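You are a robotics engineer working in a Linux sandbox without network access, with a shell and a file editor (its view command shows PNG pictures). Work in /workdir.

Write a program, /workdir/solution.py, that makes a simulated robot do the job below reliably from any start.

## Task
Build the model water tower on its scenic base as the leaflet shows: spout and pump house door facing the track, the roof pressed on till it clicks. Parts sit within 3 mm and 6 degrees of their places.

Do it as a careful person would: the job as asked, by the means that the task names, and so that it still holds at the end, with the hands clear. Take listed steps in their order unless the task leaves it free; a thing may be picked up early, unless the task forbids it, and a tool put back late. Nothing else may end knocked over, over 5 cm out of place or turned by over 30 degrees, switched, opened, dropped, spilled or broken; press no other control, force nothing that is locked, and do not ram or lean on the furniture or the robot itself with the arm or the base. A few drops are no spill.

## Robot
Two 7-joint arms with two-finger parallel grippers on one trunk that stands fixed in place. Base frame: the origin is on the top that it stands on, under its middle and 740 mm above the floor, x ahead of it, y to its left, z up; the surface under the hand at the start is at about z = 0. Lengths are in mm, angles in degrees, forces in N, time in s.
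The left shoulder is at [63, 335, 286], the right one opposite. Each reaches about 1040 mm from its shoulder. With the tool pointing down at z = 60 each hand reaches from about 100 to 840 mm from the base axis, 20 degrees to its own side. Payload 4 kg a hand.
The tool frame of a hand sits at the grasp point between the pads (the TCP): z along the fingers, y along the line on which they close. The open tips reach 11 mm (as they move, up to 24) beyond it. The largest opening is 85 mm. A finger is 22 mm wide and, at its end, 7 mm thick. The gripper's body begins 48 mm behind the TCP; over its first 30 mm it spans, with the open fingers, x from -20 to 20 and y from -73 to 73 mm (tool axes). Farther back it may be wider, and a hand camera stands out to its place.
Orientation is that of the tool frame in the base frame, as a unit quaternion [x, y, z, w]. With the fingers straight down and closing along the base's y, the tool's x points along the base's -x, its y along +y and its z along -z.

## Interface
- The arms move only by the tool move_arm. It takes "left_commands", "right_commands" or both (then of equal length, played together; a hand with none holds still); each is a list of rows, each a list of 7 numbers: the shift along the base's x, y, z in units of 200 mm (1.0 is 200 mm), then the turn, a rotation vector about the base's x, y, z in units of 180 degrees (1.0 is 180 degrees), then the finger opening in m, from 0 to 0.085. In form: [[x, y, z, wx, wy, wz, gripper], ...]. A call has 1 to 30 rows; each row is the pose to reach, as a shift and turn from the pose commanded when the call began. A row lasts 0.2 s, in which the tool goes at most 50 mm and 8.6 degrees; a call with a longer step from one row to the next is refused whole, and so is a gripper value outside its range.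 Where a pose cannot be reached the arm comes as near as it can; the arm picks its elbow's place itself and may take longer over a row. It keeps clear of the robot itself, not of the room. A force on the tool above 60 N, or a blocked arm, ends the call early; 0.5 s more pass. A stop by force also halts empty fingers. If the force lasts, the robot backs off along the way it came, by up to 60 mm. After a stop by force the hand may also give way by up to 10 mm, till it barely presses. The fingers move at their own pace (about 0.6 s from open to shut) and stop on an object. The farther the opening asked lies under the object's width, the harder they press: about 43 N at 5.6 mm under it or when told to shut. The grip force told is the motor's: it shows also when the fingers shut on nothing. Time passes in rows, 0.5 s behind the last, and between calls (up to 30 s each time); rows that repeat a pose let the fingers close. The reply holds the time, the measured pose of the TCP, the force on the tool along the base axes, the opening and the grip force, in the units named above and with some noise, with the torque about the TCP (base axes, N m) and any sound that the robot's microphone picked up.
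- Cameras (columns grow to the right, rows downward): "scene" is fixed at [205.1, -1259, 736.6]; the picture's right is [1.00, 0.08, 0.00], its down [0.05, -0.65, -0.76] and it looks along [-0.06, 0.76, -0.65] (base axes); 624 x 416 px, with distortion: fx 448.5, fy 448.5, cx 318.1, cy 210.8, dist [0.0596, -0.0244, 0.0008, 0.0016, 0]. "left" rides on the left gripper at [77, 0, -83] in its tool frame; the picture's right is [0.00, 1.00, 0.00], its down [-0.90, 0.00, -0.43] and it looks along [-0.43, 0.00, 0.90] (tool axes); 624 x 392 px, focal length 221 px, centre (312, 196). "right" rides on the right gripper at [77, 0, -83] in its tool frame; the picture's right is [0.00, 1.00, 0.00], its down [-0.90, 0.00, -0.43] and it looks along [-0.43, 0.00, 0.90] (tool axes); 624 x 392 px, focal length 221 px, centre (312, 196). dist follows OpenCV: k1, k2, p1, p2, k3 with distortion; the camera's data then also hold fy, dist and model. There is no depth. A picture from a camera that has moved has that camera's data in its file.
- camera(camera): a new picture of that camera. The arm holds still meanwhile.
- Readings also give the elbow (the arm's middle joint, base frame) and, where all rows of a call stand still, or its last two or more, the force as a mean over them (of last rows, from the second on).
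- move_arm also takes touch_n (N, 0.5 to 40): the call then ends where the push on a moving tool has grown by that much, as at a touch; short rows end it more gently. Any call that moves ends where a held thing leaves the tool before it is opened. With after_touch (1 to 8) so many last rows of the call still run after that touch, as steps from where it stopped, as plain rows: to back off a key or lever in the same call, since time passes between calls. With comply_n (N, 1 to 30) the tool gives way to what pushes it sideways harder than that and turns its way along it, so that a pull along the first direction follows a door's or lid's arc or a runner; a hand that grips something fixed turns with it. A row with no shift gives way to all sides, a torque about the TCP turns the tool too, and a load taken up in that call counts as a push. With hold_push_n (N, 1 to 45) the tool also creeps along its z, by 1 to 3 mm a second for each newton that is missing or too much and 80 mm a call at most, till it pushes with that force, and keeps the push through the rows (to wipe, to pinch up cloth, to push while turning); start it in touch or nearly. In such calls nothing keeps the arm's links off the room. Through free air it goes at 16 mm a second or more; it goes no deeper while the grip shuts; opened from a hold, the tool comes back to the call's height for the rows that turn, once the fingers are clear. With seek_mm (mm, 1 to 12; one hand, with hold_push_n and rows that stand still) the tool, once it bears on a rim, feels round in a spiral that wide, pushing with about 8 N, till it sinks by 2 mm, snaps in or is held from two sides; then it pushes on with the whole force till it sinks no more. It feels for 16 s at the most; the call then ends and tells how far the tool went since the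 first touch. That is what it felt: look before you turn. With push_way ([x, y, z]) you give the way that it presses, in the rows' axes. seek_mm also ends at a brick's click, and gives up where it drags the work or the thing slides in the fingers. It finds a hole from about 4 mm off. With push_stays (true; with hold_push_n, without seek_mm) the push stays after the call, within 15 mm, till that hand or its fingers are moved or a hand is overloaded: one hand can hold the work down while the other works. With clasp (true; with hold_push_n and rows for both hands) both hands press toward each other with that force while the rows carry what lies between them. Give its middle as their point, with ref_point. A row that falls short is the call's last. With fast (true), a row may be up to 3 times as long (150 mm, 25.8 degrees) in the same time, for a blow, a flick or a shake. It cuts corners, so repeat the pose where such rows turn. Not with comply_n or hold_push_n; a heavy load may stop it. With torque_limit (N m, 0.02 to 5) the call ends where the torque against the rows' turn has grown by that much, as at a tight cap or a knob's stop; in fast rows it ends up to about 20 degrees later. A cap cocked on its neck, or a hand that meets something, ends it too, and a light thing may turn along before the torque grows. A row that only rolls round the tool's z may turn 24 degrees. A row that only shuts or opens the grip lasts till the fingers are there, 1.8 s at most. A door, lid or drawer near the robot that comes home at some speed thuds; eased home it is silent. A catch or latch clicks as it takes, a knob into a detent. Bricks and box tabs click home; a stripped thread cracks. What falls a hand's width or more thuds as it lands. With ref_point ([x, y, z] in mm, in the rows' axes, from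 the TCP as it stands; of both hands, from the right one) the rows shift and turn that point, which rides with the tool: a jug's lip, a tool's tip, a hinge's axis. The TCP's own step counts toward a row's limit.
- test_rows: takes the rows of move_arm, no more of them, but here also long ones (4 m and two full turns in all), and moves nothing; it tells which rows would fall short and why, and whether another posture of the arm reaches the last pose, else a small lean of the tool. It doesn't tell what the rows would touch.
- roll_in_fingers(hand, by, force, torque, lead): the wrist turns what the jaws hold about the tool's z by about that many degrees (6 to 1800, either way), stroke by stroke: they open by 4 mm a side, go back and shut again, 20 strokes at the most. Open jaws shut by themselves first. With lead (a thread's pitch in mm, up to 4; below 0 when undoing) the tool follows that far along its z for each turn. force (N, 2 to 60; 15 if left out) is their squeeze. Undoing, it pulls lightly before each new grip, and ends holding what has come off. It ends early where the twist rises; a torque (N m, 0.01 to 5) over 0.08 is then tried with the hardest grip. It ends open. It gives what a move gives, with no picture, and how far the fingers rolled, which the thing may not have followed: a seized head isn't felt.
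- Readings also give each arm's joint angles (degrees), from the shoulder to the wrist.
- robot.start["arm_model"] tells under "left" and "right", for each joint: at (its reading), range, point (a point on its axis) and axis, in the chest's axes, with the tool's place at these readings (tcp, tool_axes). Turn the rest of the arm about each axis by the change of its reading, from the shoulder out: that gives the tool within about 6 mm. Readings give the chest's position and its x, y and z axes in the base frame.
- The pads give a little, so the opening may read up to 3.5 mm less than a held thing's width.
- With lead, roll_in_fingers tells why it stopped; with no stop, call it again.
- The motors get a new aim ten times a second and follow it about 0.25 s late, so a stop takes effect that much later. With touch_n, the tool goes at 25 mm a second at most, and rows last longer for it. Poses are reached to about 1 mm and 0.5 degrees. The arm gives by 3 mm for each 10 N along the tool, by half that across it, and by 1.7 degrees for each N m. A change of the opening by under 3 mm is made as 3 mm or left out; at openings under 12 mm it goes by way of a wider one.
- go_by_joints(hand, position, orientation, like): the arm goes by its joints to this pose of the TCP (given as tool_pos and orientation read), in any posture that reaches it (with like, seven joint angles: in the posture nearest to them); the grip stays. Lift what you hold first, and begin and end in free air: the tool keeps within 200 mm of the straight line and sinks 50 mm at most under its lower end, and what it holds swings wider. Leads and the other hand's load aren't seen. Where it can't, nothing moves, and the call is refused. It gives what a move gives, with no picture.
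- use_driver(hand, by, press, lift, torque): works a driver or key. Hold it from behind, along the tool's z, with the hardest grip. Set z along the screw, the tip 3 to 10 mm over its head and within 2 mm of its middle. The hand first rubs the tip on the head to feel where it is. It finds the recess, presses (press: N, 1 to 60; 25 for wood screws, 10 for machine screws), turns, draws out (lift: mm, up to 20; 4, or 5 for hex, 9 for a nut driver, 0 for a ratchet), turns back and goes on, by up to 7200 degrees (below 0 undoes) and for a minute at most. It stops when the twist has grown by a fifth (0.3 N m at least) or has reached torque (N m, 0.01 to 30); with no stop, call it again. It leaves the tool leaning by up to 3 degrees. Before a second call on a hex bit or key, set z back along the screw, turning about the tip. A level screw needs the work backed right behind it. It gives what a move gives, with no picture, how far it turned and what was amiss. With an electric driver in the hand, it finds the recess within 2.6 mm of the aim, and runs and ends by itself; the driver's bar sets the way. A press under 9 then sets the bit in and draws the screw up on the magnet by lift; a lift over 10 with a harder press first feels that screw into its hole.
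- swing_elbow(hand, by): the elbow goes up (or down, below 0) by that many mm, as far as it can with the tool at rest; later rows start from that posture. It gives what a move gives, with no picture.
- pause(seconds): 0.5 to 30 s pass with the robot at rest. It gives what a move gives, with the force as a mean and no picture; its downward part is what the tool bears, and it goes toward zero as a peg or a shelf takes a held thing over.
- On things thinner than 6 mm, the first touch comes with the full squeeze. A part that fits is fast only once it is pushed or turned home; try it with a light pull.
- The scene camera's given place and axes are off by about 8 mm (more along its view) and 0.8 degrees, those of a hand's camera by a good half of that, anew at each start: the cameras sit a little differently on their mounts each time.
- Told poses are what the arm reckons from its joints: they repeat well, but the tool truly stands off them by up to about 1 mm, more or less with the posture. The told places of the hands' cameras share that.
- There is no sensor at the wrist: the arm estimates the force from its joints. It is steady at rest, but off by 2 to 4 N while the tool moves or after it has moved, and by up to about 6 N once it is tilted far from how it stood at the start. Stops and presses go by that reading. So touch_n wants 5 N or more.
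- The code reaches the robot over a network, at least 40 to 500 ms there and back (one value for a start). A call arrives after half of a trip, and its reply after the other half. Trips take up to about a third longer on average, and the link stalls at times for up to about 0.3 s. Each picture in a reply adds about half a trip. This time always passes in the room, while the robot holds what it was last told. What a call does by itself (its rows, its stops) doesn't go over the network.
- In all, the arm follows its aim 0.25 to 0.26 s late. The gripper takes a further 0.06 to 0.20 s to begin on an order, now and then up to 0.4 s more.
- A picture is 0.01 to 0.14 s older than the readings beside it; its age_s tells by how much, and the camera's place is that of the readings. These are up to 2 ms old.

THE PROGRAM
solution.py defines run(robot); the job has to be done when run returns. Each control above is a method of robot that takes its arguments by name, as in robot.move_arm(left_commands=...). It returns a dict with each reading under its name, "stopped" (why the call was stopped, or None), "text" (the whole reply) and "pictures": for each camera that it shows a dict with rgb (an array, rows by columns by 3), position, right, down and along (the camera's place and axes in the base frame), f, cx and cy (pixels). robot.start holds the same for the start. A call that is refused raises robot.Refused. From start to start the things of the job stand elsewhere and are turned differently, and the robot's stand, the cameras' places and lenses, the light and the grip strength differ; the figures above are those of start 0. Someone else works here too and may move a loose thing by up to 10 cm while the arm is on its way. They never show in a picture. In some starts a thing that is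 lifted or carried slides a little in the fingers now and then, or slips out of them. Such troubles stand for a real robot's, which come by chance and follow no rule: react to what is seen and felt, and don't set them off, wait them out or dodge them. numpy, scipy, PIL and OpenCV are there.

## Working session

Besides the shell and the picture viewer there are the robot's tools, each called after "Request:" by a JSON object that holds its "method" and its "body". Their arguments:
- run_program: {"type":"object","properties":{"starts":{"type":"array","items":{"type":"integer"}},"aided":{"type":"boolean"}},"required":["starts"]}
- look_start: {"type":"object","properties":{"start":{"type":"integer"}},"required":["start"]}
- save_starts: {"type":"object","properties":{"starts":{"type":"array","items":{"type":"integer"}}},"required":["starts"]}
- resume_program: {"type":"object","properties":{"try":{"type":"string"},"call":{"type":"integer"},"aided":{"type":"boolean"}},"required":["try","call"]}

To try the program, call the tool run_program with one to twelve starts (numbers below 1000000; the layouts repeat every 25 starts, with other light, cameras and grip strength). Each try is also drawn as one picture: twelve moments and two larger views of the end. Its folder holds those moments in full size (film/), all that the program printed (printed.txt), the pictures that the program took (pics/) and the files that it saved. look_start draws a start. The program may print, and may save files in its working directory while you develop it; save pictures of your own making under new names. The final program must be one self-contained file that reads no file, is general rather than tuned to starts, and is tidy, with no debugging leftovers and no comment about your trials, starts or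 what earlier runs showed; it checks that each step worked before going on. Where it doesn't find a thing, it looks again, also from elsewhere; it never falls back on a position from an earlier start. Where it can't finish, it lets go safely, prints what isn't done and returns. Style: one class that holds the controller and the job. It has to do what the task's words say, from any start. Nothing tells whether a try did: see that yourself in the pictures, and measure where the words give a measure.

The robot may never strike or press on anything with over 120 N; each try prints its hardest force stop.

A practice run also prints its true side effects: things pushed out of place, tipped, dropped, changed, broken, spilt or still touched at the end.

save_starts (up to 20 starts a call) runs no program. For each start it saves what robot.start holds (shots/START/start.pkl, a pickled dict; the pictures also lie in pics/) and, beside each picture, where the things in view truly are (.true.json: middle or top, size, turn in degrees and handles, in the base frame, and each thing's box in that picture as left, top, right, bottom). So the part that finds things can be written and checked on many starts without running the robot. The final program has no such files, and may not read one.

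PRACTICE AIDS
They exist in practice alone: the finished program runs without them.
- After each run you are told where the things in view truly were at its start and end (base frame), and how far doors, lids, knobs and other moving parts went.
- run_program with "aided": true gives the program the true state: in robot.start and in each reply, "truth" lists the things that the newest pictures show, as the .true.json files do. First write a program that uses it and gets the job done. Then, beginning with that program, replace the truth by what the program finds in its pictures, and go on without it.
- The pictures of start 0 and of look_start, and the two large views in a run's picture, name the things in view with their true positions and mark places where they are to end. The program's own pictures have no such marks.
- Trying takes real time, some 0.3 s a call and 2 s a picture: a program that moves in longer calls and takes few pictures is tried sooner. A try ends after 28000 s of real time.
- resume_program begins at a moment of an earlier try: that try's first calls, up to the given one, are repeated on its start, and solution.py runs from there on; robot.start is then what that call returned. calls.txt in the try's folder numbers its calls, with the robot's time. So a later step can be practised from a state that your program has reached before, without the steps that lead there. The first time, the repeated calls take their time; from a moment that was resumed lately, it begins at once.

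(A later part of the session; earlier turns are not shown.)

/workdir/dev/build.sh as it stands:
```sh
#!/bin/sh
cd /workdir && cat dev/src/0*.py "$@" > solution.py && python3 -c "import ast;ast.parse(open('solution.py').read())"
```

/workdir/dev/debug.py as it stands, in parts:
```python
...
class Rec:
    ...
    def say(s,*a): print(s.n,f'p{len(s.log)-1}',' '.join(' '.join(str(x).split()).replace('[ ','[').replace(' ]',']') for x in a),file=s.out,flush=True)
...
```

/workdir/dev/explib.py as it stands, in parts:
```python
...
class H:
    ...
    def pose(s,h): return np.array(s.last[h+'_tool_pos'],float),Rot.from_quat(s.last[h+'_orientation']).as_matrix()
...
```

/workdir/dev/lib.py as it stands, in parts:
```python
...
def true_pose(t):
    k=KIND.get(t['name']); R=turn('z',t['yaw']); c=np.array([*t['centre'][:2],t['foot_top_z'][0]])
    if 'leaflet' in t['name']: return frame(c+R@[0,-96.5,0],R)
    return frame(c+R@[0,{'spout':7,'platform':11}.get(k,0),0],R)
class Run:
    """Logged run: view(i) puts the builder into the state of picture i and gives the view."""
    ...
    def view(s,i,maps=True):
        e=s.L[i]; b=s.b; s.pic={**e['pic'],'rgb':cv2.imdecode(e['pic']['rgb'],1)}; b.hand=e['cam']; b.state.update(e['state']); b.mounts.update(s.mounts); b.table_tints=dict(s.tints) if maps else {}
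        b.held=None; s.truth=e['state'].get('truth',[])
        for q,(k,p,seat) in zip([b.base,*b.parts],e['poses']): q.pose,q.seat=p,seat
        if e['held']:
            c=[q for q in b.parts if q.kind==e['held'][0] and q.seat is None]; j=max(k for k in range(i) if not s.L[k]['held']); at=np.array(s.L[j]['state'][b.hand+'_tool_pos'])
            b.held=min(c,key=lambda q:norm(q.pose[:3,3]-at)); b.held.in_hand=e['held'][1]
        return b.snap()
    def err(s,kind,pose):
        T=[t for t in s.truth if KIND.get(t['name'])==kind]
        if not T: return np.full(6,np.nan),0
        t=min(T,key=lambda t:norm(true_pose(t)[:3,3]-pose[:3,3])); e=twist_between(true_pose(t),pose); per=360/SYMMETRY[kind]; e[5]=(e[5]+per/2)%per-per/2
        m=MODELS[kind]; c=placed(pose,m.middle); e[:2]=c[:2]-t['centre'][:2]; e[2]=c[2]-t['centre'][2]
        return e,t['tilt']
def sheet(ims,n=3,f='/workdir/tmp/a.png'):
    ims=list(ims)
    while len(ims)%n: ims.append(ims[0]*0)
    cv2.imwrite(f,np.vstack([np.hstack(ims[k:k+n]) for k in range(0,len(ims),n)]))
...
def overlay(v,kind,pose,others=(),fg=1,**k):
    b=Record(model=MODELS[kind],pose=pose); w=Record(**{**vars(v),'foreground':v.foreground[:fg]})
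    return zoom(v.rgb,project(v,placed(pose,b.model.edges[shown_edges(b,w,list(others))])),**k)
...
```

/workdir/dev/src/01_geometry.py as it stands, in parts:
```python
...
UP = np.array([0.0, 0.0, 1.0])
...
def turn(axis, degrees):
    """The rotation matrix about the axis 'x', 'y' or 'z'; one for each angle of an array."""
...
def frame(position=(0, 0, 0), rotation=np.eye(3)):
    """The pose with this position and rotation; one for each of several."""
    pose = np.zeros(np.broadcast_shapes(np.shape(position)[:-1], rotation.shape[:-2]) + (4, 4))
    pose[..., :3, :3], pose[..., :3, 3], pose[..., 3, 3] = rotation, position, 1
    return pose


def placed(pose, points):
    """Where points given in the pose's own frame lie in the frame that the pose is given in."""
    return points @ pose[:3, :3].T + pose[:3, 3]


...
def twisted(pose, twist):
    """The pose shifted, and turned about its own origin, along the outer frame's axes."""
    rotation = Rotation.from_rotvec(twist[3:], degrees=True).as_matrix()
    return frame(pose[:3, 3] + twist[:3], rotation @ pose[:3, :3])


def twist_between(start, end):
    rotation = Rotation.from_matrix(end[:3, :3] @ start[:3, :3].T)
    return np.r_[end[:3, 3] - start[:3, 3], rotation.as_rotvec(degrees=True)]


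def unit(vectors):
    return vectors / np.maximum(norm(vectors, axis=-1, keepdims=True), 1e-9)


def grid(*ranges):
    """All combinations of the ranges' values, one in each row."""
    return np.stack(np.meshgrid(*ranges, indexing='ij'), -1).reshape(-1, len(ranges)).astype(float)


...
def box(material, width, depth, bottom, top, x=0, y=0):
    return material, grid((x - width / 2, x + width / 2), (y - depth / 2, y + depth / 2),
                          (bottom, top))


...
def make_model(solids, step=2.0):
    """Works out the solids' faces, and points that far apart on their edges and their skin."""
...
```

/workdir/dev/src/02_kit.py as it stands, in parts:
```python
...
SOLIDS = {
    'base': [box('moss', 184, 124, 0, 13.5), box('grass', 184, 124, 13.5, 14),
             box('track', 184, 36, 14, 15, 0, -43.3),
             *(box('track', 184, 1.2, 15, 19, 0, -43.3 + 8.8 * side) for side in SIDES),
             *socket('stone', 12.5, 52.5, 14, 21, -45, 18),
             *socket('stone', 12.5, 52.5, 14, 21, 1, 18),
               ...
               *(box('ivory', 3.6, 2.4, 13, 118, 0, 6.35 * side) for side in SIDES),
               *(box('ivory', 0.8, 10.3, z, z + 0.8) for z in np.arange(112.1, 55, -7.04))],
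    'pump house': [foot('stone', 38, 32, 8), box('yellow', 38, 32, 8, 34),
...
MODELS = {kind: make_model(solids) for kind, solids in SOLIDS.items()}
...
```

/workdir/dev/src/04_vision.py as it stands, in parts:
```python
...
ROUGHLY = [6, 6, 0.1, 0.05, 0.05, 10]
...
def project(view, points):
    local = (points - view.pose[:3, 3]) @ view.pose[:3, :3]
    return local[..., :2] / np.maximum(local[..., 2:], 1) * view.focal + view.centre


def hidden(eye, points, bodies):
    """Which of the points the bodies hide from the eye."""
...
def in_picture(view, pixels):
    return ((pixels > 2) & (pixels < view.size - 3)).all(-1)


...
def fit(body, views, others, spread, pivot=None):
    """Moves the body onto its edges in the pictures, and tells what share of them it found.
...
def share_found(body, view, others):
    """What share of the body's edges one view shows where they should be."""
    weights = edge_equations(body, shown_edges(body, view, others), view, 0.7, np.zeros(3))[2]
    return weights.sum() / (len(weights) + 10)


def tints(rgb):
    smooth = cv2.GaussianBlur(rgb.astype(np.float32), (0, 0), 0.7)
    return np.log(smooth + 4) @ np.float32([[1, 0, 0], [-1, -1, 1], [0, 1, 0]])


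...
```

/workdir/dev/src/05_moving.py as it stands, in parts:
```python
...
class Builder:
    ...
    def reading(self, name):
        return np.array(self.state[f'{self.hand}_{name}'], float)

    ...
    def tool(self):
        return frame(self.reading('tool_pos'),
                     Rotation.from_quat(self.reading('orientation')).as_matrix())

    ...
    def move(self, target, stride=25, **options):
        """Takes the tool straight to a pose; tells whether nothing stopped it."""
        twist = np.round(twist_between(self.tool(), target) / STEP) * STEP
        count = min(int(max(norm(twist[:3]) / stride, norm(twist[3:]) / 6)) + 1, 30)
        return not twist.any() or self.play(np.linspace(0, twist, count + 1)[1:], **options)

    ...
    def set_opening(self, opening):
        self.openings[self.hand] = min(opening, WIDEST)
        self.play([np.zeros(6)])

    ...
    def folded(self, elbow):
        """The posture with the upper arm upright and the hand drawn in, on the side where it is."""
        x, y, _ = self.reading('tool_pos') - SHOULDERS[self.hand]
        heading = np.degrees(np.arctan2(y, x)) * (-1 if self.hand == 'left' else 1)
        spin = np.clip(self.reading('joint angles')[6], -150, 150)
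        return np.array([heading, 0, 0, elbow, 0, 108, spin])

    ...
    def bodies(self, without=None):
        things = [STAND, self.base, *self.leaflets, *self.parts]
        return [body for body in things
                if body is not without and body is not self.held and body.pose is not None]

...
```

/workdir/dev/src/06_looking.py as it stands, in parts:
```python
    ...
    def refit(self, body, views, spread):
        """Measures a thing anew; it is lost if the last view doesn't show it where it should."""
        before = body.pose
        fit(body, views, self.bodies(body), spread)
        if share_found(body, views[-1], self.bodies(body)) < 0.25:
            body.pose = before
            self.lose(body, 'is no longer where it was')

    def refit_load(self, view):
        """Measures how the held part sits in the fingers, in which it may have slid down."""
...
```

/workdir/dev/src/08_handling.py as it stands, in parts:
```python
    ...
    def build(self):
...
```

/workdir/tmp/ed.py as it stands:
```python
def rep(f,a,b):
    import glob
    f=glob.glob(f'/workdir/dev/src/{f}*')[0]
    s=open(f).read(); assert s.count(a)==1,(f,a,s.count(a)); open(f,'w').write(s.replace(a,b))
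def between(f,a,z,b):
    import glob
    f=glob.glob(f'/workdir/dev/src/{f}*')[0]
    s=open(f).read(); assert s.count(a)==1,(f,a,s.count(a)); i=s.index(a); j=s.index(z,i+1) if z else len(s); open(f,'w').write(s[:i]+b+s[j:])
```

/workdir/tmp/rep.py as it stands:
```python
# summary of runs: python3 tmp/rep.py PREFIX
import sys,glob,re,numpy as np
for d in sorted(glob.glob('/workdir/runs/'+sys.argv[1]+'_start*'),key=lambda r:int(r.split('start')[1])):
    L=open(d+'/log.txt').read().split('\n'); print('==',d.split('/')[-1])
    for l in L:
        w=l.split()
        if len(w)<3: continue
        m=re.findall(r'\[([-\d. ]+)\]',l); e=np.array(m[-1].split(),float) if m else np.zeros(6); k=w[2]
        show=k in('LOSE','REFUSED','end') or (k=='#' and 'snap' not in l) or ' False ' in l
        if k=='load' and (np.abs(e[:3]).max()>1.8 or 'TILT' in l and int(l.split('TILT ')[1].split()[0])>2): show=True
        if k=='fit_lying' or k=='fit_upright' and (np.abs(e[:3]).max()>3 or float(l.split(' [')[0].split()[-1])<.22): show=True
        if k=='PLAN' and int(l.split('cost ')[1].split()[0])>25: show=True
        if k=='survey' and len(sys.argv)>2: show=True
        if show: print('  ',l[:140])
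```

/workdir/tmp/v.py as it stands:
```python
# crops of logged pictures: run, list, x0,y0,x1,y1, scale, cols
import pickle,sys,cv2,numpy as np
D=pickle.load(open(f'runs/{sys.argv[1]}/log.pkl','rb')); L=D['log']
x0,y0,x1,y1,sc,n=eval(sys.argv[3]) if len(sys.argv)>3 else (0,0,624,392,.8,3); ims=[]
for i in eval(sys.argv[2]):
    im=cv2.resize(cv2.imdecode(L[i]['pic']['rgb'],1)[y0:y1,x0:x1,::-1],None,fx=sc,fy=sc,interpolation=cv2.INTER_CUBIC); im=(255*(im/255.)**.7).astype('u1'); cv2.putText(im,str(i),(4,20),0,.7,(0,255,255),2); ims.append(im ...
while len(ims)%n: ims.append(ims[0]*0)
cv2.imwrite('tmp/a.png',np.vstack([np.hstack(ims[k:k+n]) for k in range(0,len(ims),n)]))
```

Request:
{"method": "run_program", "body": {"starts": [0,9,20], "aided": true}}

```text
start 0: the program ran to its end; ended at 722 s after 395 calls; force stops 0; side effects: none; picture: runs/021_start0/film.png
truly, at the start (base frame, mm): scenic base middle [232.0, -561.0, 11.0], turned 8.0 degrees; timber bent middle [319.0, -352.0, 34.0], turned -87.0 degrees; timber bent middle [236.0, -294.0, 34.0], turned -84.0 degrees; pipe housing middle [276.0, -438.0, 31.0], turned -177.0 degrees; tower ladder middle [94.0, -635.0, 59.0], turned -79.0 degrees; pump house middle [461.0, -754.0, 26.0], turned -167.0 degrees; tank platform middle [188.0, -379.0, 8.0], turned -64.0 degrees; water tank middle [309.0, -691.0, 25.0], turned 172.0 degrees; water spout middle [81.0, -595.0, 25.0], turned -167.0 degrees; tank roof middle [216.0, -814.0, 16.0], turned 55.0 degrees; helix leaflet middle [619.0, 165.0, 133.0], turned -90.0 degrees; track curve middle [352.0, -61.0, 20.0], turned -90.0 degrees; track curve middle [352.0, -125.0, 20.0], turned -90.0 degrees; track curve middle [352.0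, -189.0, 20.0], turned -90.0 degrees; white spacer middle [187.0, -35.0, 19.0], turned -90.0 degrees; white spacer middle [187.0, -83.0, 19.0], turned -90.0 degrees
truly, at the end (base frame, mm): scenic base middle [232.0, -561.0, 11.0], turned 8.0 degrees; timber bent middle [185.0, -549.0, 48.0], turned 8.0 degrees; timber bent middle [231.0, -543.0, 48.0], turned -172.0 degrees; pipe housing middle [208.0, -546.0, 45.0], turned -82.0 degrees; tower ladder middle [158.0, -553.0, 73.0], turned -172.0 degrees; pump house middle [286.0, -531.0, 40.0], turned 7.0 degrees; tank platform middle [210.0, -557.0, 83.0], turned 7.0 degrees; water tank middle [208.0, -546.0, 109.0], turned -78.0 degrees; water spout middle [214.0, -593.0, 109.0], turned 7.0 degrees; tank roof middle [208.0, -546.0, 144.0], turned 97.0 degrees
The water tower is built.

start 9: the program ran to its end; ended at 1122 s after 519 calls; force stops 0; side effects: none; picture: runs/021_start9/film.png
truly, at the start (base frame, mm): scenic base middle [154.0, -37.0, 11.0], turned -2.0 degrees; timber bent middle [327.0, 102.0, 34.0], turned -51.0 degrees; timber bent middle [394.0, 187.0, 34.0], turned -65.0 degrees; pipe housing middle [292.0, 6.0, 31.0], turned 63.0 degrees; tower ladder middle [331.0, -136.0, 59.0], turned -65.0 degrees; pump house middle [400.0, -85.0, 26.0], turned 84.0 degrees; tank platform middle [77.0, 100.0, 8.0], turned -28.0 degrees; water tank middle [60.0, -165.0, 25.0], turned -111.0 degrees; water spout middle [178.0, -271.0, 25.0], turned -178.0 degrees; tank roof middle [386.0, 25.0, 16.0], turned 30.0 degrees; water tower leaflet middle [553.0, 14.0, 133.0], turned -93.0 degrees; track curve middle [352.0, 311.0, 20.0], turned -90.0 degrees; track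 curve middle [352.0, 375.0, 20.0], turned -90.0 degrees
truly, at the end (base frame, mm): scenic base middle [154.0, -37.0, 11.0], turned -2.0 degrees; timber bent middle [110.0, -17.0, 48.0], turned -2.0 degrees; timber bent middle [156.0, -19.0, 48.0], turned 178.0 degrees; pipe housing middle [133.0, -18.0, 45.0], turned -92.0 degrees; tower ladder middle [83.0, -16.0, 73.0], turned -2.0 degrees; pump house middle [213.0, -17.0, 40.0], turned -2.0 degrees; tank platform middle [133.0, -29.0, 83.0], turned -2.0 degrees; water tank middle [134.0, -18.0, 109.0], turned -122.0 degrees; water spout middle [132.0, -65.0, 109.0], turned -2.0 degrees; tank roof middle [134.0, -18.0, 144.0], turned 125.0 degrees
Setback: the pipe housing slipped out of the fingers.
Setback: the ladder does not go into its seat.
The water tower is built.

start 20: the program ran to its end; ended at 592 s after 345 calls; force stops 0; side effects: none; picture: runs/021_start20/film.png
truly, at the start (base frame, mm): scenic base middle [319.0, 402.0, 11.0], turned 46.0 degrees; timber bent middle [425.0, 527.0, 34.0], turned -154.0 degrees; timber bent middle [509.0, 518.0, 34.0], turned -115.0 degrees; pipe housing middle [254.0, 579.0, 31.0], turned 71.0 degrees; tower ladder middle [129.0, 253.0, 59.0], turned -165.0 degrees; pump house middle [92.0, 434.0, 26.0], turned 90.0 degrees; tank platform middle [181.0, 476.0, 8.0], turned -59.0 degrees; water tank middle [360.0, 588.0, 25.0], turned -170.0 degrees; water spout middle [487.0, 380.0, 25.0], turned 11.0 degrees; tank roof middle [287.0, 185.0, 16.0], turned 169.0 degrees; water tower leaflet middle [500.0, 159.0, 133.0], turned -130.0 degrees; thumb nut middle [468.0, 624.0, 7.0], turned 45.0 degrees; white spacer middle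 [501.0, 660.0, 19.0], turned -135.0 degrees; white spacer middle [535.0, 694.0, 19.0], turned -135.0 degrees
truly, at the end (base frame, mm): scenic base middle [319.0, 402.0, 11.0], turned 46.0 degrees; timber bent middle [307.0, 416.0, 48.0], turned 46.0 degrees; timber bent middle [275.0, 382.0, 48.0], turned -134.0 degrees; pipe housing middle [291.0, 399.0, 45.0], turned 46.0 degrees; tower ladder middle [257.0, 363.0, 73.0], turned -133.0 degrees; pump house middle [343.0, 459.0, 40.0], turned 46.0 degrees; tank platform middle [299.0, 392.0, 83.0], turned 47.0 degrees; water tank middle [291.0, 400.0, 109.0], turned -40.0 degrees; water spout middle [325.0, 367.0, 109.0], turned 47.0 degrees; tank roof middle [291.0, 400.0, 144.0], turned -39.0 degrees
The water tower is built.
```

```bash
cd /workdir; python3 tmp/rep.py 021 | cut -c1-170; grep -h carried runs/021_start0/log.txt | cut -c1-120; tail -n 12 runs/021_start9/log.txt | cut -c1-130
```

```text
== 021_start0
   335 p94 load ladder 0.66 [-1. 0.5 -2.2 0.9 -0. -4.2] grip 15.2 21.4
   339 p96 load ladder 0.7 [1.1 0.5 -2.6 -0.7 -0.1 -4.1] grip 15.2 20.7
   341 p96 home ladder False [0.5 -0.1 3.5 -0.1 -0. -0.4] F [-2. 1.1 8.5]
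   344 p97 load ladder 0.71 [0.5 0. -2.1 -0.3 0.2 -4.5] grip 15.2 20.8
   367 p103 load pump house 0.41 [0.3 -0.2 2.1 -0.2 -0.2 0.7] TILT 4 grip 35.6 20.0
   369 p104 load pump house 0.46 [0.4 -0.4 2.3 0.1 -0.2 0.3] TILT 4 grip 35.6 19.7
   371 p105 load pump house 0.45 [0.5 0. 2.3 0.1 -0.1 0.9] TILT 4 grip 35.6 19.0
   395 p111 end cpu 78 t 721.8
== 021_start9
   135 p43 # move_arm stopped in row 13 (right hand): the held thing left the tool; the commanded pose is now the measured one  F [1.2 -1.7 0.7
   135 p43 LOSE pipe housing slipped out of the fingers [-9.2 10.6 63.6 -0.2 -0.4 9.3]
   151 p50 fit_lying pipe housing 0.41 [240.8 84. 31.] up [0. 0. 1.] [-0.2 -0. 0. 0. -0. -0.4]
   235 p74 load tank 0.41 [1.2 -0.1 2.7 -0.3 0.1 0.] TILT 2 grip 53.2 18.5
   354 p104 load ladder 0.6 [-2.6 0.3 -0.6 0.2 -0.1 -14.] grip 15.3 19.6
   356 p105 load ladder 0.55 [-2.5 0.7 0.1 0.4 -0.2 -13.7] grip 15.3 20.1
   358 p106 load ladder 0.5 [-2.6 0.5 -0.6 0.5 -0.2 -14.1] grip 15.3 20.0
   362 p106 # move_arm touch  F [2.8 -1.8 -1.6]
   362 p106 home ladder False [-0.7 -1.2 6.4 -0. -0.3 0.1] F [1.8 -3.4 -1.9]
   365 p107 load ladder 0.51 [-2.5 -0.6 -0.6 0.6 -0.3 -14.2] TILT 1 grip 15.3 19.7
   367 p107 # move_arm touch  F [1.5 -3.6 -1.5]
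   367 p107 home ladder False [-0.4 -1.1 6.2 -0.1 -0.2 0.1] F [2.2 -2.8 -1.4]
   370 p108 load ladder 0.49 [-2.4 0.3 -0.9 -0. -0.3 -14.1] TILT 1 grip 15.3 19.5
   374 p108 # move_arm touch  F [2.2 -2. -1.]
   374 p108 home ladder False [-0.1 -1. 6. 0. -0.1 0.1] F [2.6 -1.5 0.1]
   377 p109 load ladder 0.49 [-2.8 0. -1.1 0.1 -0.4 -14.1] TILT 1 grip 15.3 19.4
   381 p109 # move_arm touch  F [3.3 -1. -1.3]
   381 p109 home ladder False [-0.2 -0.9 6.2 0.1 -0. 0.1] F [2.3 -0.3 0.8]
   384 p110 load ladder 0.5 [-3. -0.4 -1.4 0.3 -0.3 -14.2] TILT 1 grip 15.3 19.9
   388 p110 # move_arm touch  F [4.1 -2.3 -0.4]
   388 p110 home ladder False [0.6 -0.9 6.1 0.2 0.1 0.1] F [3.1 -1.8 0.6]
   391 p111 load ladder 0.53 [-3.2 -0.3 -0.7 0.4 -0.5 -14.] TILT 1 grip 15.3 19.7
   395 p111 # move_arm touch  F [2.1 -1.4 0.]
   395 p111 home ladder False [0.3 -1. 5.8 0.5 -0.4 0.1] F [1.1 -3.3 0.3]
   398 p112 load ladder 0.51 [-2.8 -0.1 -1.5 0.5 -0.2 -14.] TILT 1 grip 15.3 19.3
   402 p112 # move_arm touch  F [2.3 -3.1 -0.4]
   402 p112 home ladder False [0.3 -0.4 5.7 -0.1 -0. 0.1] F [0.7 -1.8 -0.7]
   405 p113 load ladder 0.54 [-2.8 0.3 -1.7 0.1 -0.2 -14.] TILT 1 grip 15.3 19.6
   408 p113 home ladder False [0. -0.1 5.4 0.1 -0.2 -0.] F [0.8 0.3 11.3]
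   413 p114 load ladder 0.61 [2.3 -0.1 -1.7 0.5 0.1 -13.9] TILT 1 grip 15.3 19.8
   415 p114 # move_arm touch  F [1.3 -1.6 -1.7]
   446 p123 load ladder 0.6 [-1.4 -0. -2.1 -0.2 0.4 -5.4] grip 15.3 19.6
   448 p124 load ladder 0.59 [-0.9 1.2 -2.7 -0.4 -0.3 -4.8] grip 15.3 19.8
   452 p124 home ladder False [-0.1 -0.1 3.7 -0.2 0.3 -0.2] F [1.2 -2. 7.]
   455 p125 load ladder 0.6 [-0.7 -0.4 -2. -0.6 -0.2 -4.2] grip 15.3 19.4
   459 p125 home ladder False [-0.7 -1. 3.5 0.2 -0.6 -0.3] F [1.9 -1.1 5.7]
   466 p126 # move_arm touch  F [1.9 -1.3 -2.8]
   466 p126 home ladder False [-0.5 -1. 4.9 -0.2 -0.4 -0.2] F [1.4 -1.3 -0.3]
   469 p127 load ladder 0.57 [-0.3 -0.8 -3.6 0.1 -0.3 -4.3] TILT 2 grip 15.3 19.1
   519 p141 REFUSED go_by_joints [75. 0. -1. 41. -0. 108. -0.] it found no way there; nothing moved
   519 p141 end cpu 122 t 1121.8
== 021_start20
   293 p86 # move_arm touch  F [-0.5 -1.5 0.4]
   293 p86 home ladder False [-0.4 -0.4 4.8 0.1 -0. -0.2] F [-0.6 -0.4 0.2]
   321 p93 load pump house 0.52 [-1.1 -0.5 0.2 -0.7 0.4 -0.4] TILT 3 grip 35.9 17.7
   323 p94 load pump house 0.56 [-0.9 -0.9 -0.1 -0.7 -0. -0.4] TILT 3 grip 35.9 17.5
   345 p101 end cpu 73 t 592.1
82 p27 carried 58.0 joints [-49. 14. 1. 132. 13. 40. 47.] vs [-50. 14. 0. 132. 13. 40. 46.]
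114 p35 carried 70.0 joints [-10. 29. 28. 117. 9. 59. 39.] vs [-30. 28. 0. 116. 20. 62. 24.]
141 p43 carried 135.0 joints [-45. 6. 0. 122. 10. 58. 48.] vs [-45. 7. 0. 122. 10. 58. 47.]
189 p57 carried 49.0 joints [76. 68. 12. 34. -14. 69. 14.] vs [73. 68. 0. 34. -2. 68. 10.]
216 p61 carried 121.0 joints [-57. 22. 9. 117. -10. 60. -10.] vs [-63. 22. 0. 117. -7. 60. -14.]
244 p69 carried 128.0 joints [-76. 6. -22. 130. 3. 44. -31.] vs [-56. 5. 0. 130. -0. 44. -27.]
273 p77 carried 172.0 joints [-60. 1. -5. 124. 0. 55. -72.] vs [-55. 1. 0. 125. 0. 55. -72.]
306 p85 carried 175.0 joints [-91. 6. -35. 116. 5. 58. 152.] vs [-59. 5. 0. 117. 0. 58. 157.]
334 p93 carried 95.0 joints [-62. -2. 4. 128. 0. 54. -106.] vs [-66. -2. -0. 128. -0. 54. -106.]
366 p102 carried 58.0 joints [-64. 29. -40. 122. 33. 48. 9.] vs [-35. 23. 0. 123. 10. 41. 34.]
516 p141 refit base 0.62 [-0.3 0.1 -0.1 0. -0. -0.2]
516 p141 seated bent True 0.55 [0.1 -0.1 -0.4 0.4 -1.2 0.3] true [-0.6 0.1 -0.1 -0. -0. -0.2]
516 p141 seated bent True 0.44 [-0.6 -0.6 -1.3 2.2 -2.9 0.2] true [-0.6 -0.2 -0.1 -0. -0. -0.2]
516 p141 seated pipe housing True 0.53 [-0.1 -0.1 -0.7 0.2 0.2 -0.9] true [-0.6 -0. -0.1 0. 0. -0.2]
516 p141 seated platform True 0.58 [0.2 0.3 -0.1 -0.6 -0.3 -0.] true [-1. -0.1 -0.1 0. -0. -0.2]
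516 p141 seated tank True 0.59 [0.6 0.3 0.2 -0.5 -0.8 0.1] true [-1.6 -0.1 -0.1 0. -0. -0.2]
516 p141 seated roof True 0.69 [0.7 0.2 0.9 -0.2 -0.1 -0.1] true [-1.6 -0.1 -0.1 0. 0. -7.2]
516 p141 seated spout True 0.57 [0.4 0.1 0.1 -0.1 0.2 -1.5] true [-1.4 -0. -0.1 0. -0. -0.2]
516 p141 seated ladder True 0.59 [0. -0. 0.4 -0.2 0.3 0.9] true [-0.6 -0.1 -0.1 -0. -0. -0.2]
516 p141 seated pump house True 0.66 [0.1 -0.5 0.4 0.1 -0.1 0.1] true [-0.5 -0.1 -0.1 0. -0. -0.2]
519 p141 REFUSED go_by_joints [75. 0. -1. 41. -0. 108. -0.] it found no way there; nothing moved
519 p141 end cpu 122 t 1121.8
```

```bash
cd /workdir && grep -h -E "ladder" runs/021_start9/log.txt | sed -n '1,7p;28,36p' | cut -c1-140; grep -h -E "ladder" runs/021_start0/log.txt | head -8 | cut -c1-140; grep -h "load ladder" runs/021_start20/log.txt runs/017*/log.txt runs/014*/log.txt| cut -c1-90 | awk 'NR%3==1'; python3 tmp/v.py 021_start9 "[101,102,103,104,106]" "200,150,424,392,1.3,5"
```

```text
70 p24 fit_upright ladder 0.34 [331.7 -137.5 59.] up [-0. -0. 1.] [0.7 -1.5 0. -0. -0. -15.9]
338 p100 PLAN ladder left 15.1 cost 10 [7. 0. 127.] slants [0, 0] to [82.6 -15.8 13.7]
343 p101 refit ladder 0.48 [-1.2 0.4 0. -0. 0. -15.6]
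345 p102 refit ladder 0.52 [-1.1 1. 0. -0. -0. -14.9]
347 p103 refit ladder 0.58 [-1. 1.2 -0. -0. -0. -14.3]
354 p104 load ladder 0.6 [-2.6 0.3 -0.6 0.2 -0.1 -14.] grip 15.3 19.6
356 p105 load ladder 0.55 [-2.5 0.7 0.1 0.4 -0.2 -13.7] grip 15.3 20.1
436 p121 refit ladder 0.67 [1.4 0.2 0. 0.1 -0.1 -5.]
444 p122 load ladder 0.64 [-1.4 -1.1 -0.2 -0. 0.9 -5.3] TILT 1 grip 15.3 19.4
446 p123 load ladder 0.6 [-1.4 -0. -2.1 -0.2 0.4 -5.4] grip 15.3 19.6
448 p124 load ladder 0.59 [-0.9 1.2 -2.7 -0.4 -0.3 -4.8] grip 15.3 19.8
452 p124 home ladder False [-0.1 -0.1 3.7 -0.2 0.3 -0.2] F [1.2 -2. 7.]
455 p125 load ladder 0.6 [-0.7 -0.4 -2. -0.6 -0.2 -4.2] grip 15.3 19.4
459 p125 home ladder False [-0.7 -1. 3.5 0.2 -0.6 -0.3] F [1.9 -1.1 5.7]
462 p126 load ladder 0.58 [-1.1 -0.7 -1.5 0.5 -0.2 -4.2] TILT 1 grip 15.3 19.2
466 p126 home ladder False [-0.5 -1. 4.9 -0.2 -0.4 -0.2] F [1.4 -1.3 -0.3]
69 p24 fit_upright ladder 0.41 [93.3 -635.1 59.] up [0. 0. 1.] [-0.7 -0.1 -0. 0. -0. -0.9]
321 p90 PLAN ladder right 15.1 cost 2 [0. 0. 117.] slants [0, 0] to [158.4 -551.7 13.4]
325 p91 refit ladder 0.54 [-0.6 1.2 -0. 0. -0. -1.3]
327 p92 refit ladder 0.65 [-0.6 1.3 -0. 0. 0. -0.7]
329 p93 refit ladder 0.62 [-0.3 0.9 -0. 0. 0. -3.7]
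335 p94 load ladder 0.66 [-1. 0.5 -2.2 0.9 -0. -4.2] grip 15.2 21.4
337 p95 load ladder 0.67 [0.5 0.8 -1.8 -0.3 -0.4 -4.2] TILT 1 grip 15.2 20.8
339 p96 load ladder 0.7 [1.1 0.5 -2.6 -0.7 -0.1 -4.1] grip 15.2 20.7
287 p84 load ladder 0.64 [-0.4 0.5 -1.1 0.1 -0.1 -3.2] grip 15.1 15.4
295 p87 load ladder 0.34 [0.4 1.1 0.6 0. -0.2 -1.7] TILT 1 grip 15.1 15.4
316 p94 load ladder 0.5 [0.6 -0.8 0.1 -0.6 0.1 -0.2] grip 14.9 17.2
311 p93 load ladder 0.6 [-2.1 1.2 1.3 0.1 0. -2.2] grip 15.4 20.2
329 p96 load ladder 0.6 [-1.7 1. 1.1 -0.1 -0.1 -1.8] grip 15.4 19.8
348 p99 load ladder 0.61 [-1.7 1. 1.4 -0.3 0. -1.8] TILT 1 grip 15.4 20.2
382 p105 load ladder 0.62 [-2.1 1.2 -0.1 -0.3 -0.4 -3.3] grip 15.4 20.5
393 p108 load ladder 0.63 [-1. 1.1 0.2 -0.4 -0.2 -2.7] TILT 1 grip 15.4 19.5
412 p111 load ladder 0.65 [-0.2 0.7 0.5 -0.2 0. -2.7] TILT 2 grip 15.4 19.9
433 p114 load ladder 0.64 [-1.7 1.2 1.3 -0. 0.3 -2.] TILT 2 grip 15.4 19.7
465 p120 load ladder 0.59 [0.5 -0.7 0.2 -0.5 -0.1 1.7] grip 15.4 20.1
289 p85 load ladder 0.63 [0.4 -0.4 -0.3 0. 0.1 0.2] grip 14.7 17.2
```

View /workdir/tmp/a.png

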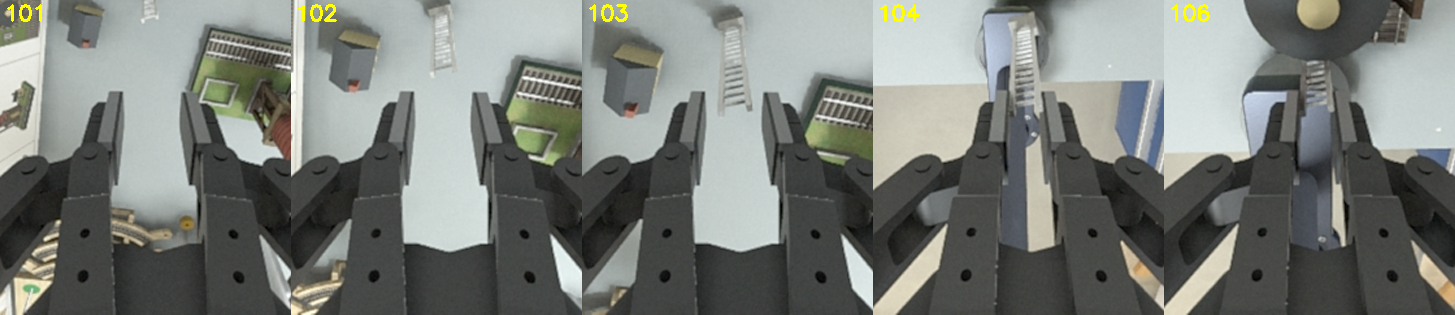

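```bash
cd /workdir && export OMP_NUM_THREADS=1 OPENBLAS_NUM_THREADS=1 && cat > tmp/y.py <<'E'
exec(open('dev/lib.py').read())
ims=[]
for run,idx in (('021_start9',[101,102,103]),('021_start0',[91,92,93])):
    r=Run(run); V=[r.view(i) for i in idx]; T=true_pose([t for t in r.truth if t['name']=='tower ladder'][0]); p=[q for q in r.b.parts if q.kind=='ladder'][0]
    for d in (-20,-15,-10,-5,0,5,10,15):
        b=Record(model=MODELS['ladder'],pose=T@frame(rotation=turn('z',d))); s=fit(b,V,r.b.bodies(p),ROUGHLY); print(d,round(s,3),r.err('ladder',b.pose)[0][[0,1,5]],end=' | ')
        if d==0: P=b.pose
    print()
    ims+=[overlay(V[2],'ladder',P,size=600,show=False),overlay(V[2],'ladder',P,size=600)]
sheet([im[:,170:430] for im in ims],4)
E
python3 tmp/y.py
```

```text
-20 0.519 [ -0.8   0.5 -22.1] | -15 0.539 [-1.   0.6 -9.8] | -10 0.562 [-1.1  0.5 -1.9] | -5 0.563 [-1.1  0.4 -1.6] | 0 0.563 [-1.1  0.3 -1.2] | 5 0.567 [-1.1  0.4 -0.7] | 10 0.569 [-1.1  0.3 -0. ] | 15 0.572 [-1.1  0.4  0.3] | 
-20 0.601 [  0.1  -0.5 -12. ] | -15 0.604 [  0.   -0.3 -10.5] | -10 0.608 [-0.1 -0.1 -7.9] | -5 0.622 [-0.2  0.1 -3.4] | 0 0.624 [-0.3 -0.   1.7] | 5 0.627 [-0.3 -0.3  4.5] | 10 0.623 [-0.3 -0.4  5.7] | 15 0.622 [-0.2 -0.5  6.6] | 
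```

View /workdir/tmp/a.png

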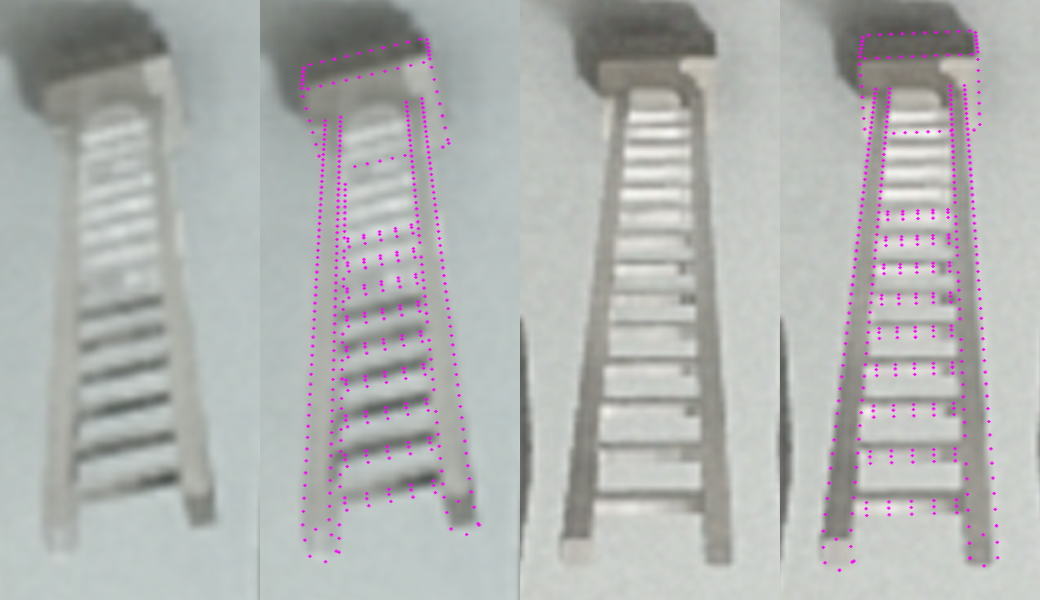

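```bash
cd /workdir && export OMP_NUM_THREADS=1 OPENBLAS_NUM_THREADS=1 && cat > tmp/y.py <<'E'
exec(open('dev/lib.py').read())
import re
def by_rungs(pose, view, others):
    heights = np.arange(30, 114, 0.5)
    centres = placed(pose, np.outer(heights, UP))
    heights = heights[in_picture(view, project(view, centres)) & ~hidden(view.pose[:3, 3], centres, others + view.foreground[:1])]
    sight = unit(placed(inv(pose), view.pose[:3, 3]) - 80 * UP)
    if len(heights) < 60 or abs(sight[0]) < 2 * abs(sight[1]) or abs(sight[2]) < 0.5: return None
    strip, grey = grid([0], np.linspace(-3.5, 3.5, 8), heights), np.float32(view.rgb).mean(2)
    poses, blurs = pose @ frame(rotation=turn('z', np.arange(-24, 24.1, 0.5))), []
    for trial in poses:
        pixels = np.float32(project(view, placed(trial, strip))).reshape(8, -1, 2)
        steps = np.diff(cv2.remap(grey, pixels, None, cv2.INTER_CUBIC), axis=1)
        blurs.append(steps.var(0).mean() / steps.var())
    return poses[np.argmin(cv2.GaussianBlur(np.array(blurs),(0,0),2))],min(blurs)
for d in sorted(glob.glob('runs/0[12][147]_start*/log.txt')):
    L=[(int(m[1]),m[2]) for m in re.finditer(r' p(\d+) (refit|load) ladder',open(d).read())]
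    if not L: continue
    r=Run(d.split('/')[1]); out=[]
    for i,k in L[:14]:
        v=r.view(i,False); p=[q for q in r.b.parts if q.kind=='ladder'][0]; pose=v.tool@p.in_hand if r.b.held else p.pose
        o=by_rungs(pose,v,r.b.bodies(p)); out.append(f"{k[0]}{r.err('ladder',pose)[0][5]:.0f}>"+(f"{r.err('ladder',o[0])[0][5]:.1f}({o[1]*10:.0f})" if o else '-'))
    print(d.split('/')[1],' '.join(out))
E
python3 tmp/y.py
```

```text
014_start1 r7>-0.6(4) r0>-0.4(2) r-1>-0.2(1) l0>0.2(1) l-0>-0.3(0) l0>0.2(0)
017_start3 r-1>0.5(3) r-0>1.7(3) r-0>0.7(1) l-0>0.4(3) l-1>-0.6(0) l-0>-
017_start7 r-1>0.1(0) r-2>-1.7(0) r-1>- l-2>- l-2>- l-2>- l-2>- l-2>- l-2>- l-2>- l-2>- l-2>- l-2>- l-2>-
021_start0 r-1>-0.4(2) r-1>-0.8(1) r-1>-0.2(1) l-4>-1.2(2) l-4>-0.7(2) l-4>-0.7(2) l-5>-1.2(2)
021_start20 r-21>-1.5(2) r-15>0.0(1) r-9>0.3(1) l-3>-1.2(1) l-3>-1.1(1) l-3>- l-2>-
021_start9 r-16>-1.9(3) r-16>-0.1(2) r-15>-0.4(1) l-14>-1.7(1) l-14>-0.6(2) l-14>-4.2(3) l-14>-3.7(4) l-14>-5.2(4) l-14>-5.7(4) l-14>-5.2(4) l-14>-1.7(4) l-14>-4.6(4) l-14>-1.1(3) l-14>-0.0(1)
```

```bash
cd /workdir && export OMP_NUM_THREADS=1 OPENBLAS_NUM_THREADS=1 && cat > tmp/e.py <<'E'
exec(open('tmp/ed.py').read())
rep('04','''def tints(rgb):''','''def turned_by_rungs(pose, view, others):
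    """The pose of a standing ladder, turned till its rungs run as they do in a view from above.

    Their edges are too short and too thin to tell this one by one.
    """
    heights = np.arange(30, 114, 0.5)
    line = placed(pose, np.outer(heights, UP))
    heights = heights[in_picture(view, project(view, line))
                      & ~hidden(view.pose[:3, 3], line, others + view.foreground)]
    front, side, above = np.abs(unit(placed(inv(pose), view.pose[:3, 3]) - 80 * UP))
    if pose[2, 2] < 0.99 or len(heights) < 60 or front < 1.5 * side or above < 0.3:
        return pose
    strip, grey = grid([0], np.linspace(-3.5, 3.5, 8), heights), np.float32(view.rgb).mean(2)
    poses, smears = pose @ frame(rotation=turn('z', np.arange(-24, 24.1, 0.5))), []
    for trial in poses:
        pixels = np.float32(project(view, placed(trial, strip))).reshape(8, -1, 2)
        steps = np.diff(cv2.remap(grey, pixels, None, cv2.INTER_CUBIC))
        smears.append(steps.var(0).mean() / steps.var())
    return poses[cv2.GaussianBlur(np.array(smears), (0, 0), 2).argmin()]


def tints(rgb):''')
rep('06','''        fit(body, views, self.bodies(body), spread)
        if share_found(''','''        fit(body, views, self.bodies(body), spread)
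        if body.kind == 'ladder':
            body.pose = turned_by_rungs(body.pose, views[-1], self.bodies(body))
        if share_found(''')
rep('05','''        heading = np.degrees(np.arctan2(y, x)) * (-1 if self.hand == 'left' else 1)
''','''        heading = min(np.degrees(np.arctan2(y, x)) * (-1 if self.hand == 'left' else 1), 40)
''')
E
python3 tmp/e.py; cat > tmp/y.py <<'E'
exec(open('dev/lib.py').read())
import re
D=[]
for d in sorted(glob.glob('runs/0[12][147]_start*/log.txt')):
    L=[(int(m[1]),m[2]) for m in re.finditer(r' p(\d+) (refit|load) ladder',open(d).read())]
    if L: D.append((Run(d.split('/')[1]),L[:6]))
def rungs(dz,t,h,low=55): return [box('ivory',t,10.3,z+dz-h/2,z+dz+h/2) for z in np.arange(112.5,low,-7.04)]
for name,extra in dict(cur=rungs(0,.8,.8),none=[],m1=rungs(-.8,.8,.8),m2=rungs(-1.6,.8,.8),p1=rungs(.8,.8,.8),big=rungs(-.4,1.6,1.6),allr=rungs(-.8,.8,.8,18)).items():
    M=make_model(SOLIDS['ladder'][:3]+extra); E=[]; Z=[]; S=[]
    for r,L in D:
        V=[r.view(i,False) for i,k in L[:3]]; p=[q for q in r.b.parts if q.kind=='ladder'][0]; T=true_pose([t for t in r.truth if t['name']=='tower ladder'][0])
        b=Record(model=M,pose=T); S.append(fit(b,V,r.b.bodies(p),[6,6,.1,.05,.05,.5])); e=placed(inv(T),b.pose[:3,3]); e[0]*=np.sign(placed(inv(T),V[2].pose[:3,3])[0]); E.append(e[0])
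        for i,k in L[3:]:
            v=r.view(i,False); t=[t for t in r.truth if t['name']=='tower ladder'][0]; T=true_pose(t)
            p.model=v.foreground[1].model=M; p.in_hand=inv(v.tool)@T; r.b.refit_load(v); Z.append((v.tool@p.in_hand)[2,3]-T[2,3]); p.model=MODELS['ladder']
    print(name,'share',np.mean(S).round(3),'x',np.array(E),'z',np.array(Z))
E
python3 tmp/y.py
```

```text
cur share 0.627 x [-0.2  0.1 -0.1 -0.1  1.  -0.8] z [ 0.1 -0.  -0.  -0.   1.9 -2.   0.2  0.1  0.3 -2.1 -2.  -2.1 -0.3  0.   0.  -0.1 -2.  -0. ]
none share 0.632 x [-0.2  0.2 -0.1 -0.6  0.8 -0.3] z [ 0.1  0.   0.1 -0.   0.   0.   0.   0.   0.  -0.   0.  -0.  -0.  -0.  -0.   0.   0.   0. ]
m1 share 0.626 x [-0.2 -0.2 -0.3 -0.1  0.8 -0.5] z [-0.  -0.   0.1  0.  -0.1  1.9  0.1  0.3  1.7 -1.9 -0.1 -1.9 -0.   0.1  2.  -0.1 -0.  -0. ]
m2 share 0.627 x [-0.2 -0.4 -0.2 -0.2  0.7 -0.4] z [ 0.1  0.1  0.2  0.2  0.1 -0.   0.4  0.1  0.2 -0.1 -0.  -0.1  0.   1.9  2.  -0.   0.   0. ]
p1 share 0.622 x [-0.   0.3  0.4  0.1  1.4 -0.6] z [ 0.1 -1.9 -0.1 -0.1 -2.   0.  -0.2 -0.3 -0.  -0.   0.  -0.1 -2.  -0.2  0.  -0.  -2.   0. ]
big share 0.637 x [-0.2  0.1  0.2 -0.2  1.  -0.1] z [ 0.1  0.   0.1  0.1  0.1  0.   0.3  0.1  0.3 -0.1 -0.  -0.2 -0.4 -0.   0.  -0.   0.1  0. ]
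allr share 0.616 x [-0.1 -0.2 -0.3 -0.2  0.9 -0.6] z [-0.  -0.   0.   0.  -0.1  1.9  0.1  0.3  1.8 -1.9 -0.1 -1.9 -0.   0.1  2.  -0.1 -0.  -0. ]
```

```bash
cd /workdir && export OMP_NUM_THREADS=1 OPENBLAS_NUM_THREADS=1 && sed -i "s/^for name,extra in dict.*/for name,extra in dict(none=[],big=rungs(-.4,1.6,1.6),big2=rungs(-.4,1.6,2.2),bigall=rungs(-.4,1.6,1.6,18)).items():/; s/p.in_hand=inv(v.tool)@T;/p.in_hand=inv(v.tool)@raised(T,3.5);/" tmp/y.py && python3 tmp/y.py
```

```text
none share 0.632 x [-0.2  0.2 -0.1 -0.6  0.8 -0.3] z [ 3.4  3.4  3.5  3.5  3.5  3.5  1.4 -0.4  1.4  3.5  3.5  3.5  3.5  3.5  5.5  3.5  3.5 -0.5]
big share 0.637 x [-0.2  0.1  0.2 -0.2  1.  -0.1] z [-0.3 -0.4 -0.3  1.4  1.3 -0.4  1.  -0.1  1.  -0.5 -0.4 -0.5 -0.7 -0.3  1.5  1.4  1.4 -0.4]
big2 share 0.634 x [-0.2  0.1  0.1 -0.1  0.9 -0.3] z [ 1.3 -0.3  1.3  1.4  1.4 -0.3 -0.1 -0.2  0.9 -0.5  3.5 -0.5 -0.7 -0.4  1.5  1.4  1.4 -0.5]
bigall share 0.628 x [-0.1  0.1  0.2 -0.2  1.  -0.1] z [-0.3 -0.4 -0.3  1.4  1.3 -0.4  1.  -0.1  1.  -0.5 -0.4 -0.5 -0.7 -0.3  1.5  1.4  1.4 -0.4]
```

```bash
cd /workdir && python3 - <<'E'
exec(open('tmp/ed.py').read())
rep('02',"*(box('ivory', 0.8, 10.3, z, z + 0.8) for z in np.arange(112.1, 55, -7.04))","*(box('ivory', 1.6, 10.3, z, z + 1.6) for z in np.arange(111.3, 55, -7.04))")
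E
cat > dev/x3.py <<'E'


def job(b,R,seed):
    rng=np.random.default_rng(seed); done=[]; old=b.carry
    def carry(goal):
        p=b.held
        if not any(p is d for d in done):
            done.append(p); now=b.tool()@p.in_hand; t=twist_between(now,goal); d=norm(t[:2]); s=max(0.3,1-rng.uniform(25,130)/d)
            g=twisted(now,t*s); old(g)
            b.move(twisted(b.tool(),np.r_[0,0,0,rng.normal(0,5,2),0])); R.say('DROP',p.kind,(b.tool()@p.in_hand)[:3,3]); b.set_opening(b.reading('finger_gap')+12)
        old(goal)
    b.carry=carry; b.build()
E
sh dev/build.sh dev/debug.py dev/x3.py
```

```text
(no output)
```

Request:
{"method": "run_program", "body": {"starts": [13], "aided": true}}

```text
start 13: the program ran to its end; ended at 5060 s after 1595 calls; force stops 0; side effects: none; picture: runs/022_start13/film.png
truly, at the start (base frame, mm): scenic base middle [215.0, 404.0, 11.0], turned -41.0 degrees; timber bent middle [340.0, 460.0, 34.0], turned -127.0 degrees; timber bent middle [427.0, 411.0, 34.0], turned -145.0 degrees; pipe housing middle [464.0, 480.0, 31.0], turned 33.0 degrees; tower ladder middle [220.0, 243.0, 59.0], turned -134.0 degrees; pump house middle [95.0, 504.0, 26.0], turned 168.0 degrees; tank platform middle [308.0, 628.0, 8.0], turned -180.0 degrees; water tank middle [306.0, 232.0, 25.0], turned -16.0 degrees; water spout middle [457.0, 332.0, 25.0], turned -35.0 degrees; tank roof middle [214.0, 162.0, 16.0], turned 20.0 degrees; water tower leaflet middle [508.0, 135.0, 133.0], turned -130.0 degrees; track curve middle [611.0, 537.0, 20.0], turned -135.0 degrees; thumb nut middle [468.0, 624.0, 7.0], turned 45.0 degrees; white spacer middle [501.0, 660.0, 19.0], turned -135.0 degrees; track curve middle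 [656.0, 582.0, 20.0], turned -135.0 degrees; white spacer middle [535.0, 694.0, 19.0], turned -135.0 degrees
truly, at the end (base frame, mm): scenic base middle [214.0, 402.0, 11.0], turned -41.0 degrees; timber bent middle [227.0, 416.0, 48.0], turned -41.0 degrees; timber bent middle [192.0, 445.0, 48.0], turned 139.0 degrees; pipe housing middle [209.0, 431.0, 45.0], turned 139.0 degrees; tower ladder middle [171.0, 463.0, 73.0], turned 139.0 degrees; pump house middle [68.0, 21.0, 18.0], turned -172.0 degrees; tank platform middle [202.0, 422.0, 83.0], turned -41.0 degrees; water tank middle [209.0, 431.0, 109.0], turned 35.0 degrees; water spout middle [178.0, 395.0, 109.0], turned -41.0 degrees; tank roof middle [209.0, 431.0, 144.0], turned -103.0 degrees
Setback: the bent slipped out of the fingers.
Setback: the bent had fallen and has been set down anew.
Setback: the bent slipped out of the fingers.
Setback: the bent had fallen and has been set down anew.
Setback: the pipe housing slipped out of the fingers.
Setback: the pipe housing had fallen and has been set down anew.
Setback: the platform slipped out of the fingers.
Setback: the tank slipped out of the fingers.
Setback: the roof slipped out of the fingers.
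Setback: the spout slipped out of the fingers.
Setback: the spout had fallen and has been set down anew.
Setback: the spout had fallen and has been set down anew.
Setback: the spout had fallen and has been set down anew.
Setback: the spout slipped out of the fingers.
Setback: the spout slipped out of the fingers.
Setback: the spout is no longer where it was.
Setback: the spout did not come between the pads as it should.
Setback: the spout had fallen and has been set down anew.
Setback: the spout had fallen and has been set down anew.
Setback: the spout had fallen and has been set down anew.
Setback: the ladder slipped out of the fingers.
Setback: the ladder had fallen and has been set down anew.
Setback: the ladder slipped out of the fingers.
Setback: the pump house slipped out of the fingers.
Setback: the pump house slipped out of the fingers.
Stopped, as there is no way to grasp the pump house and bring it to its place. Not in place: pump house.
```

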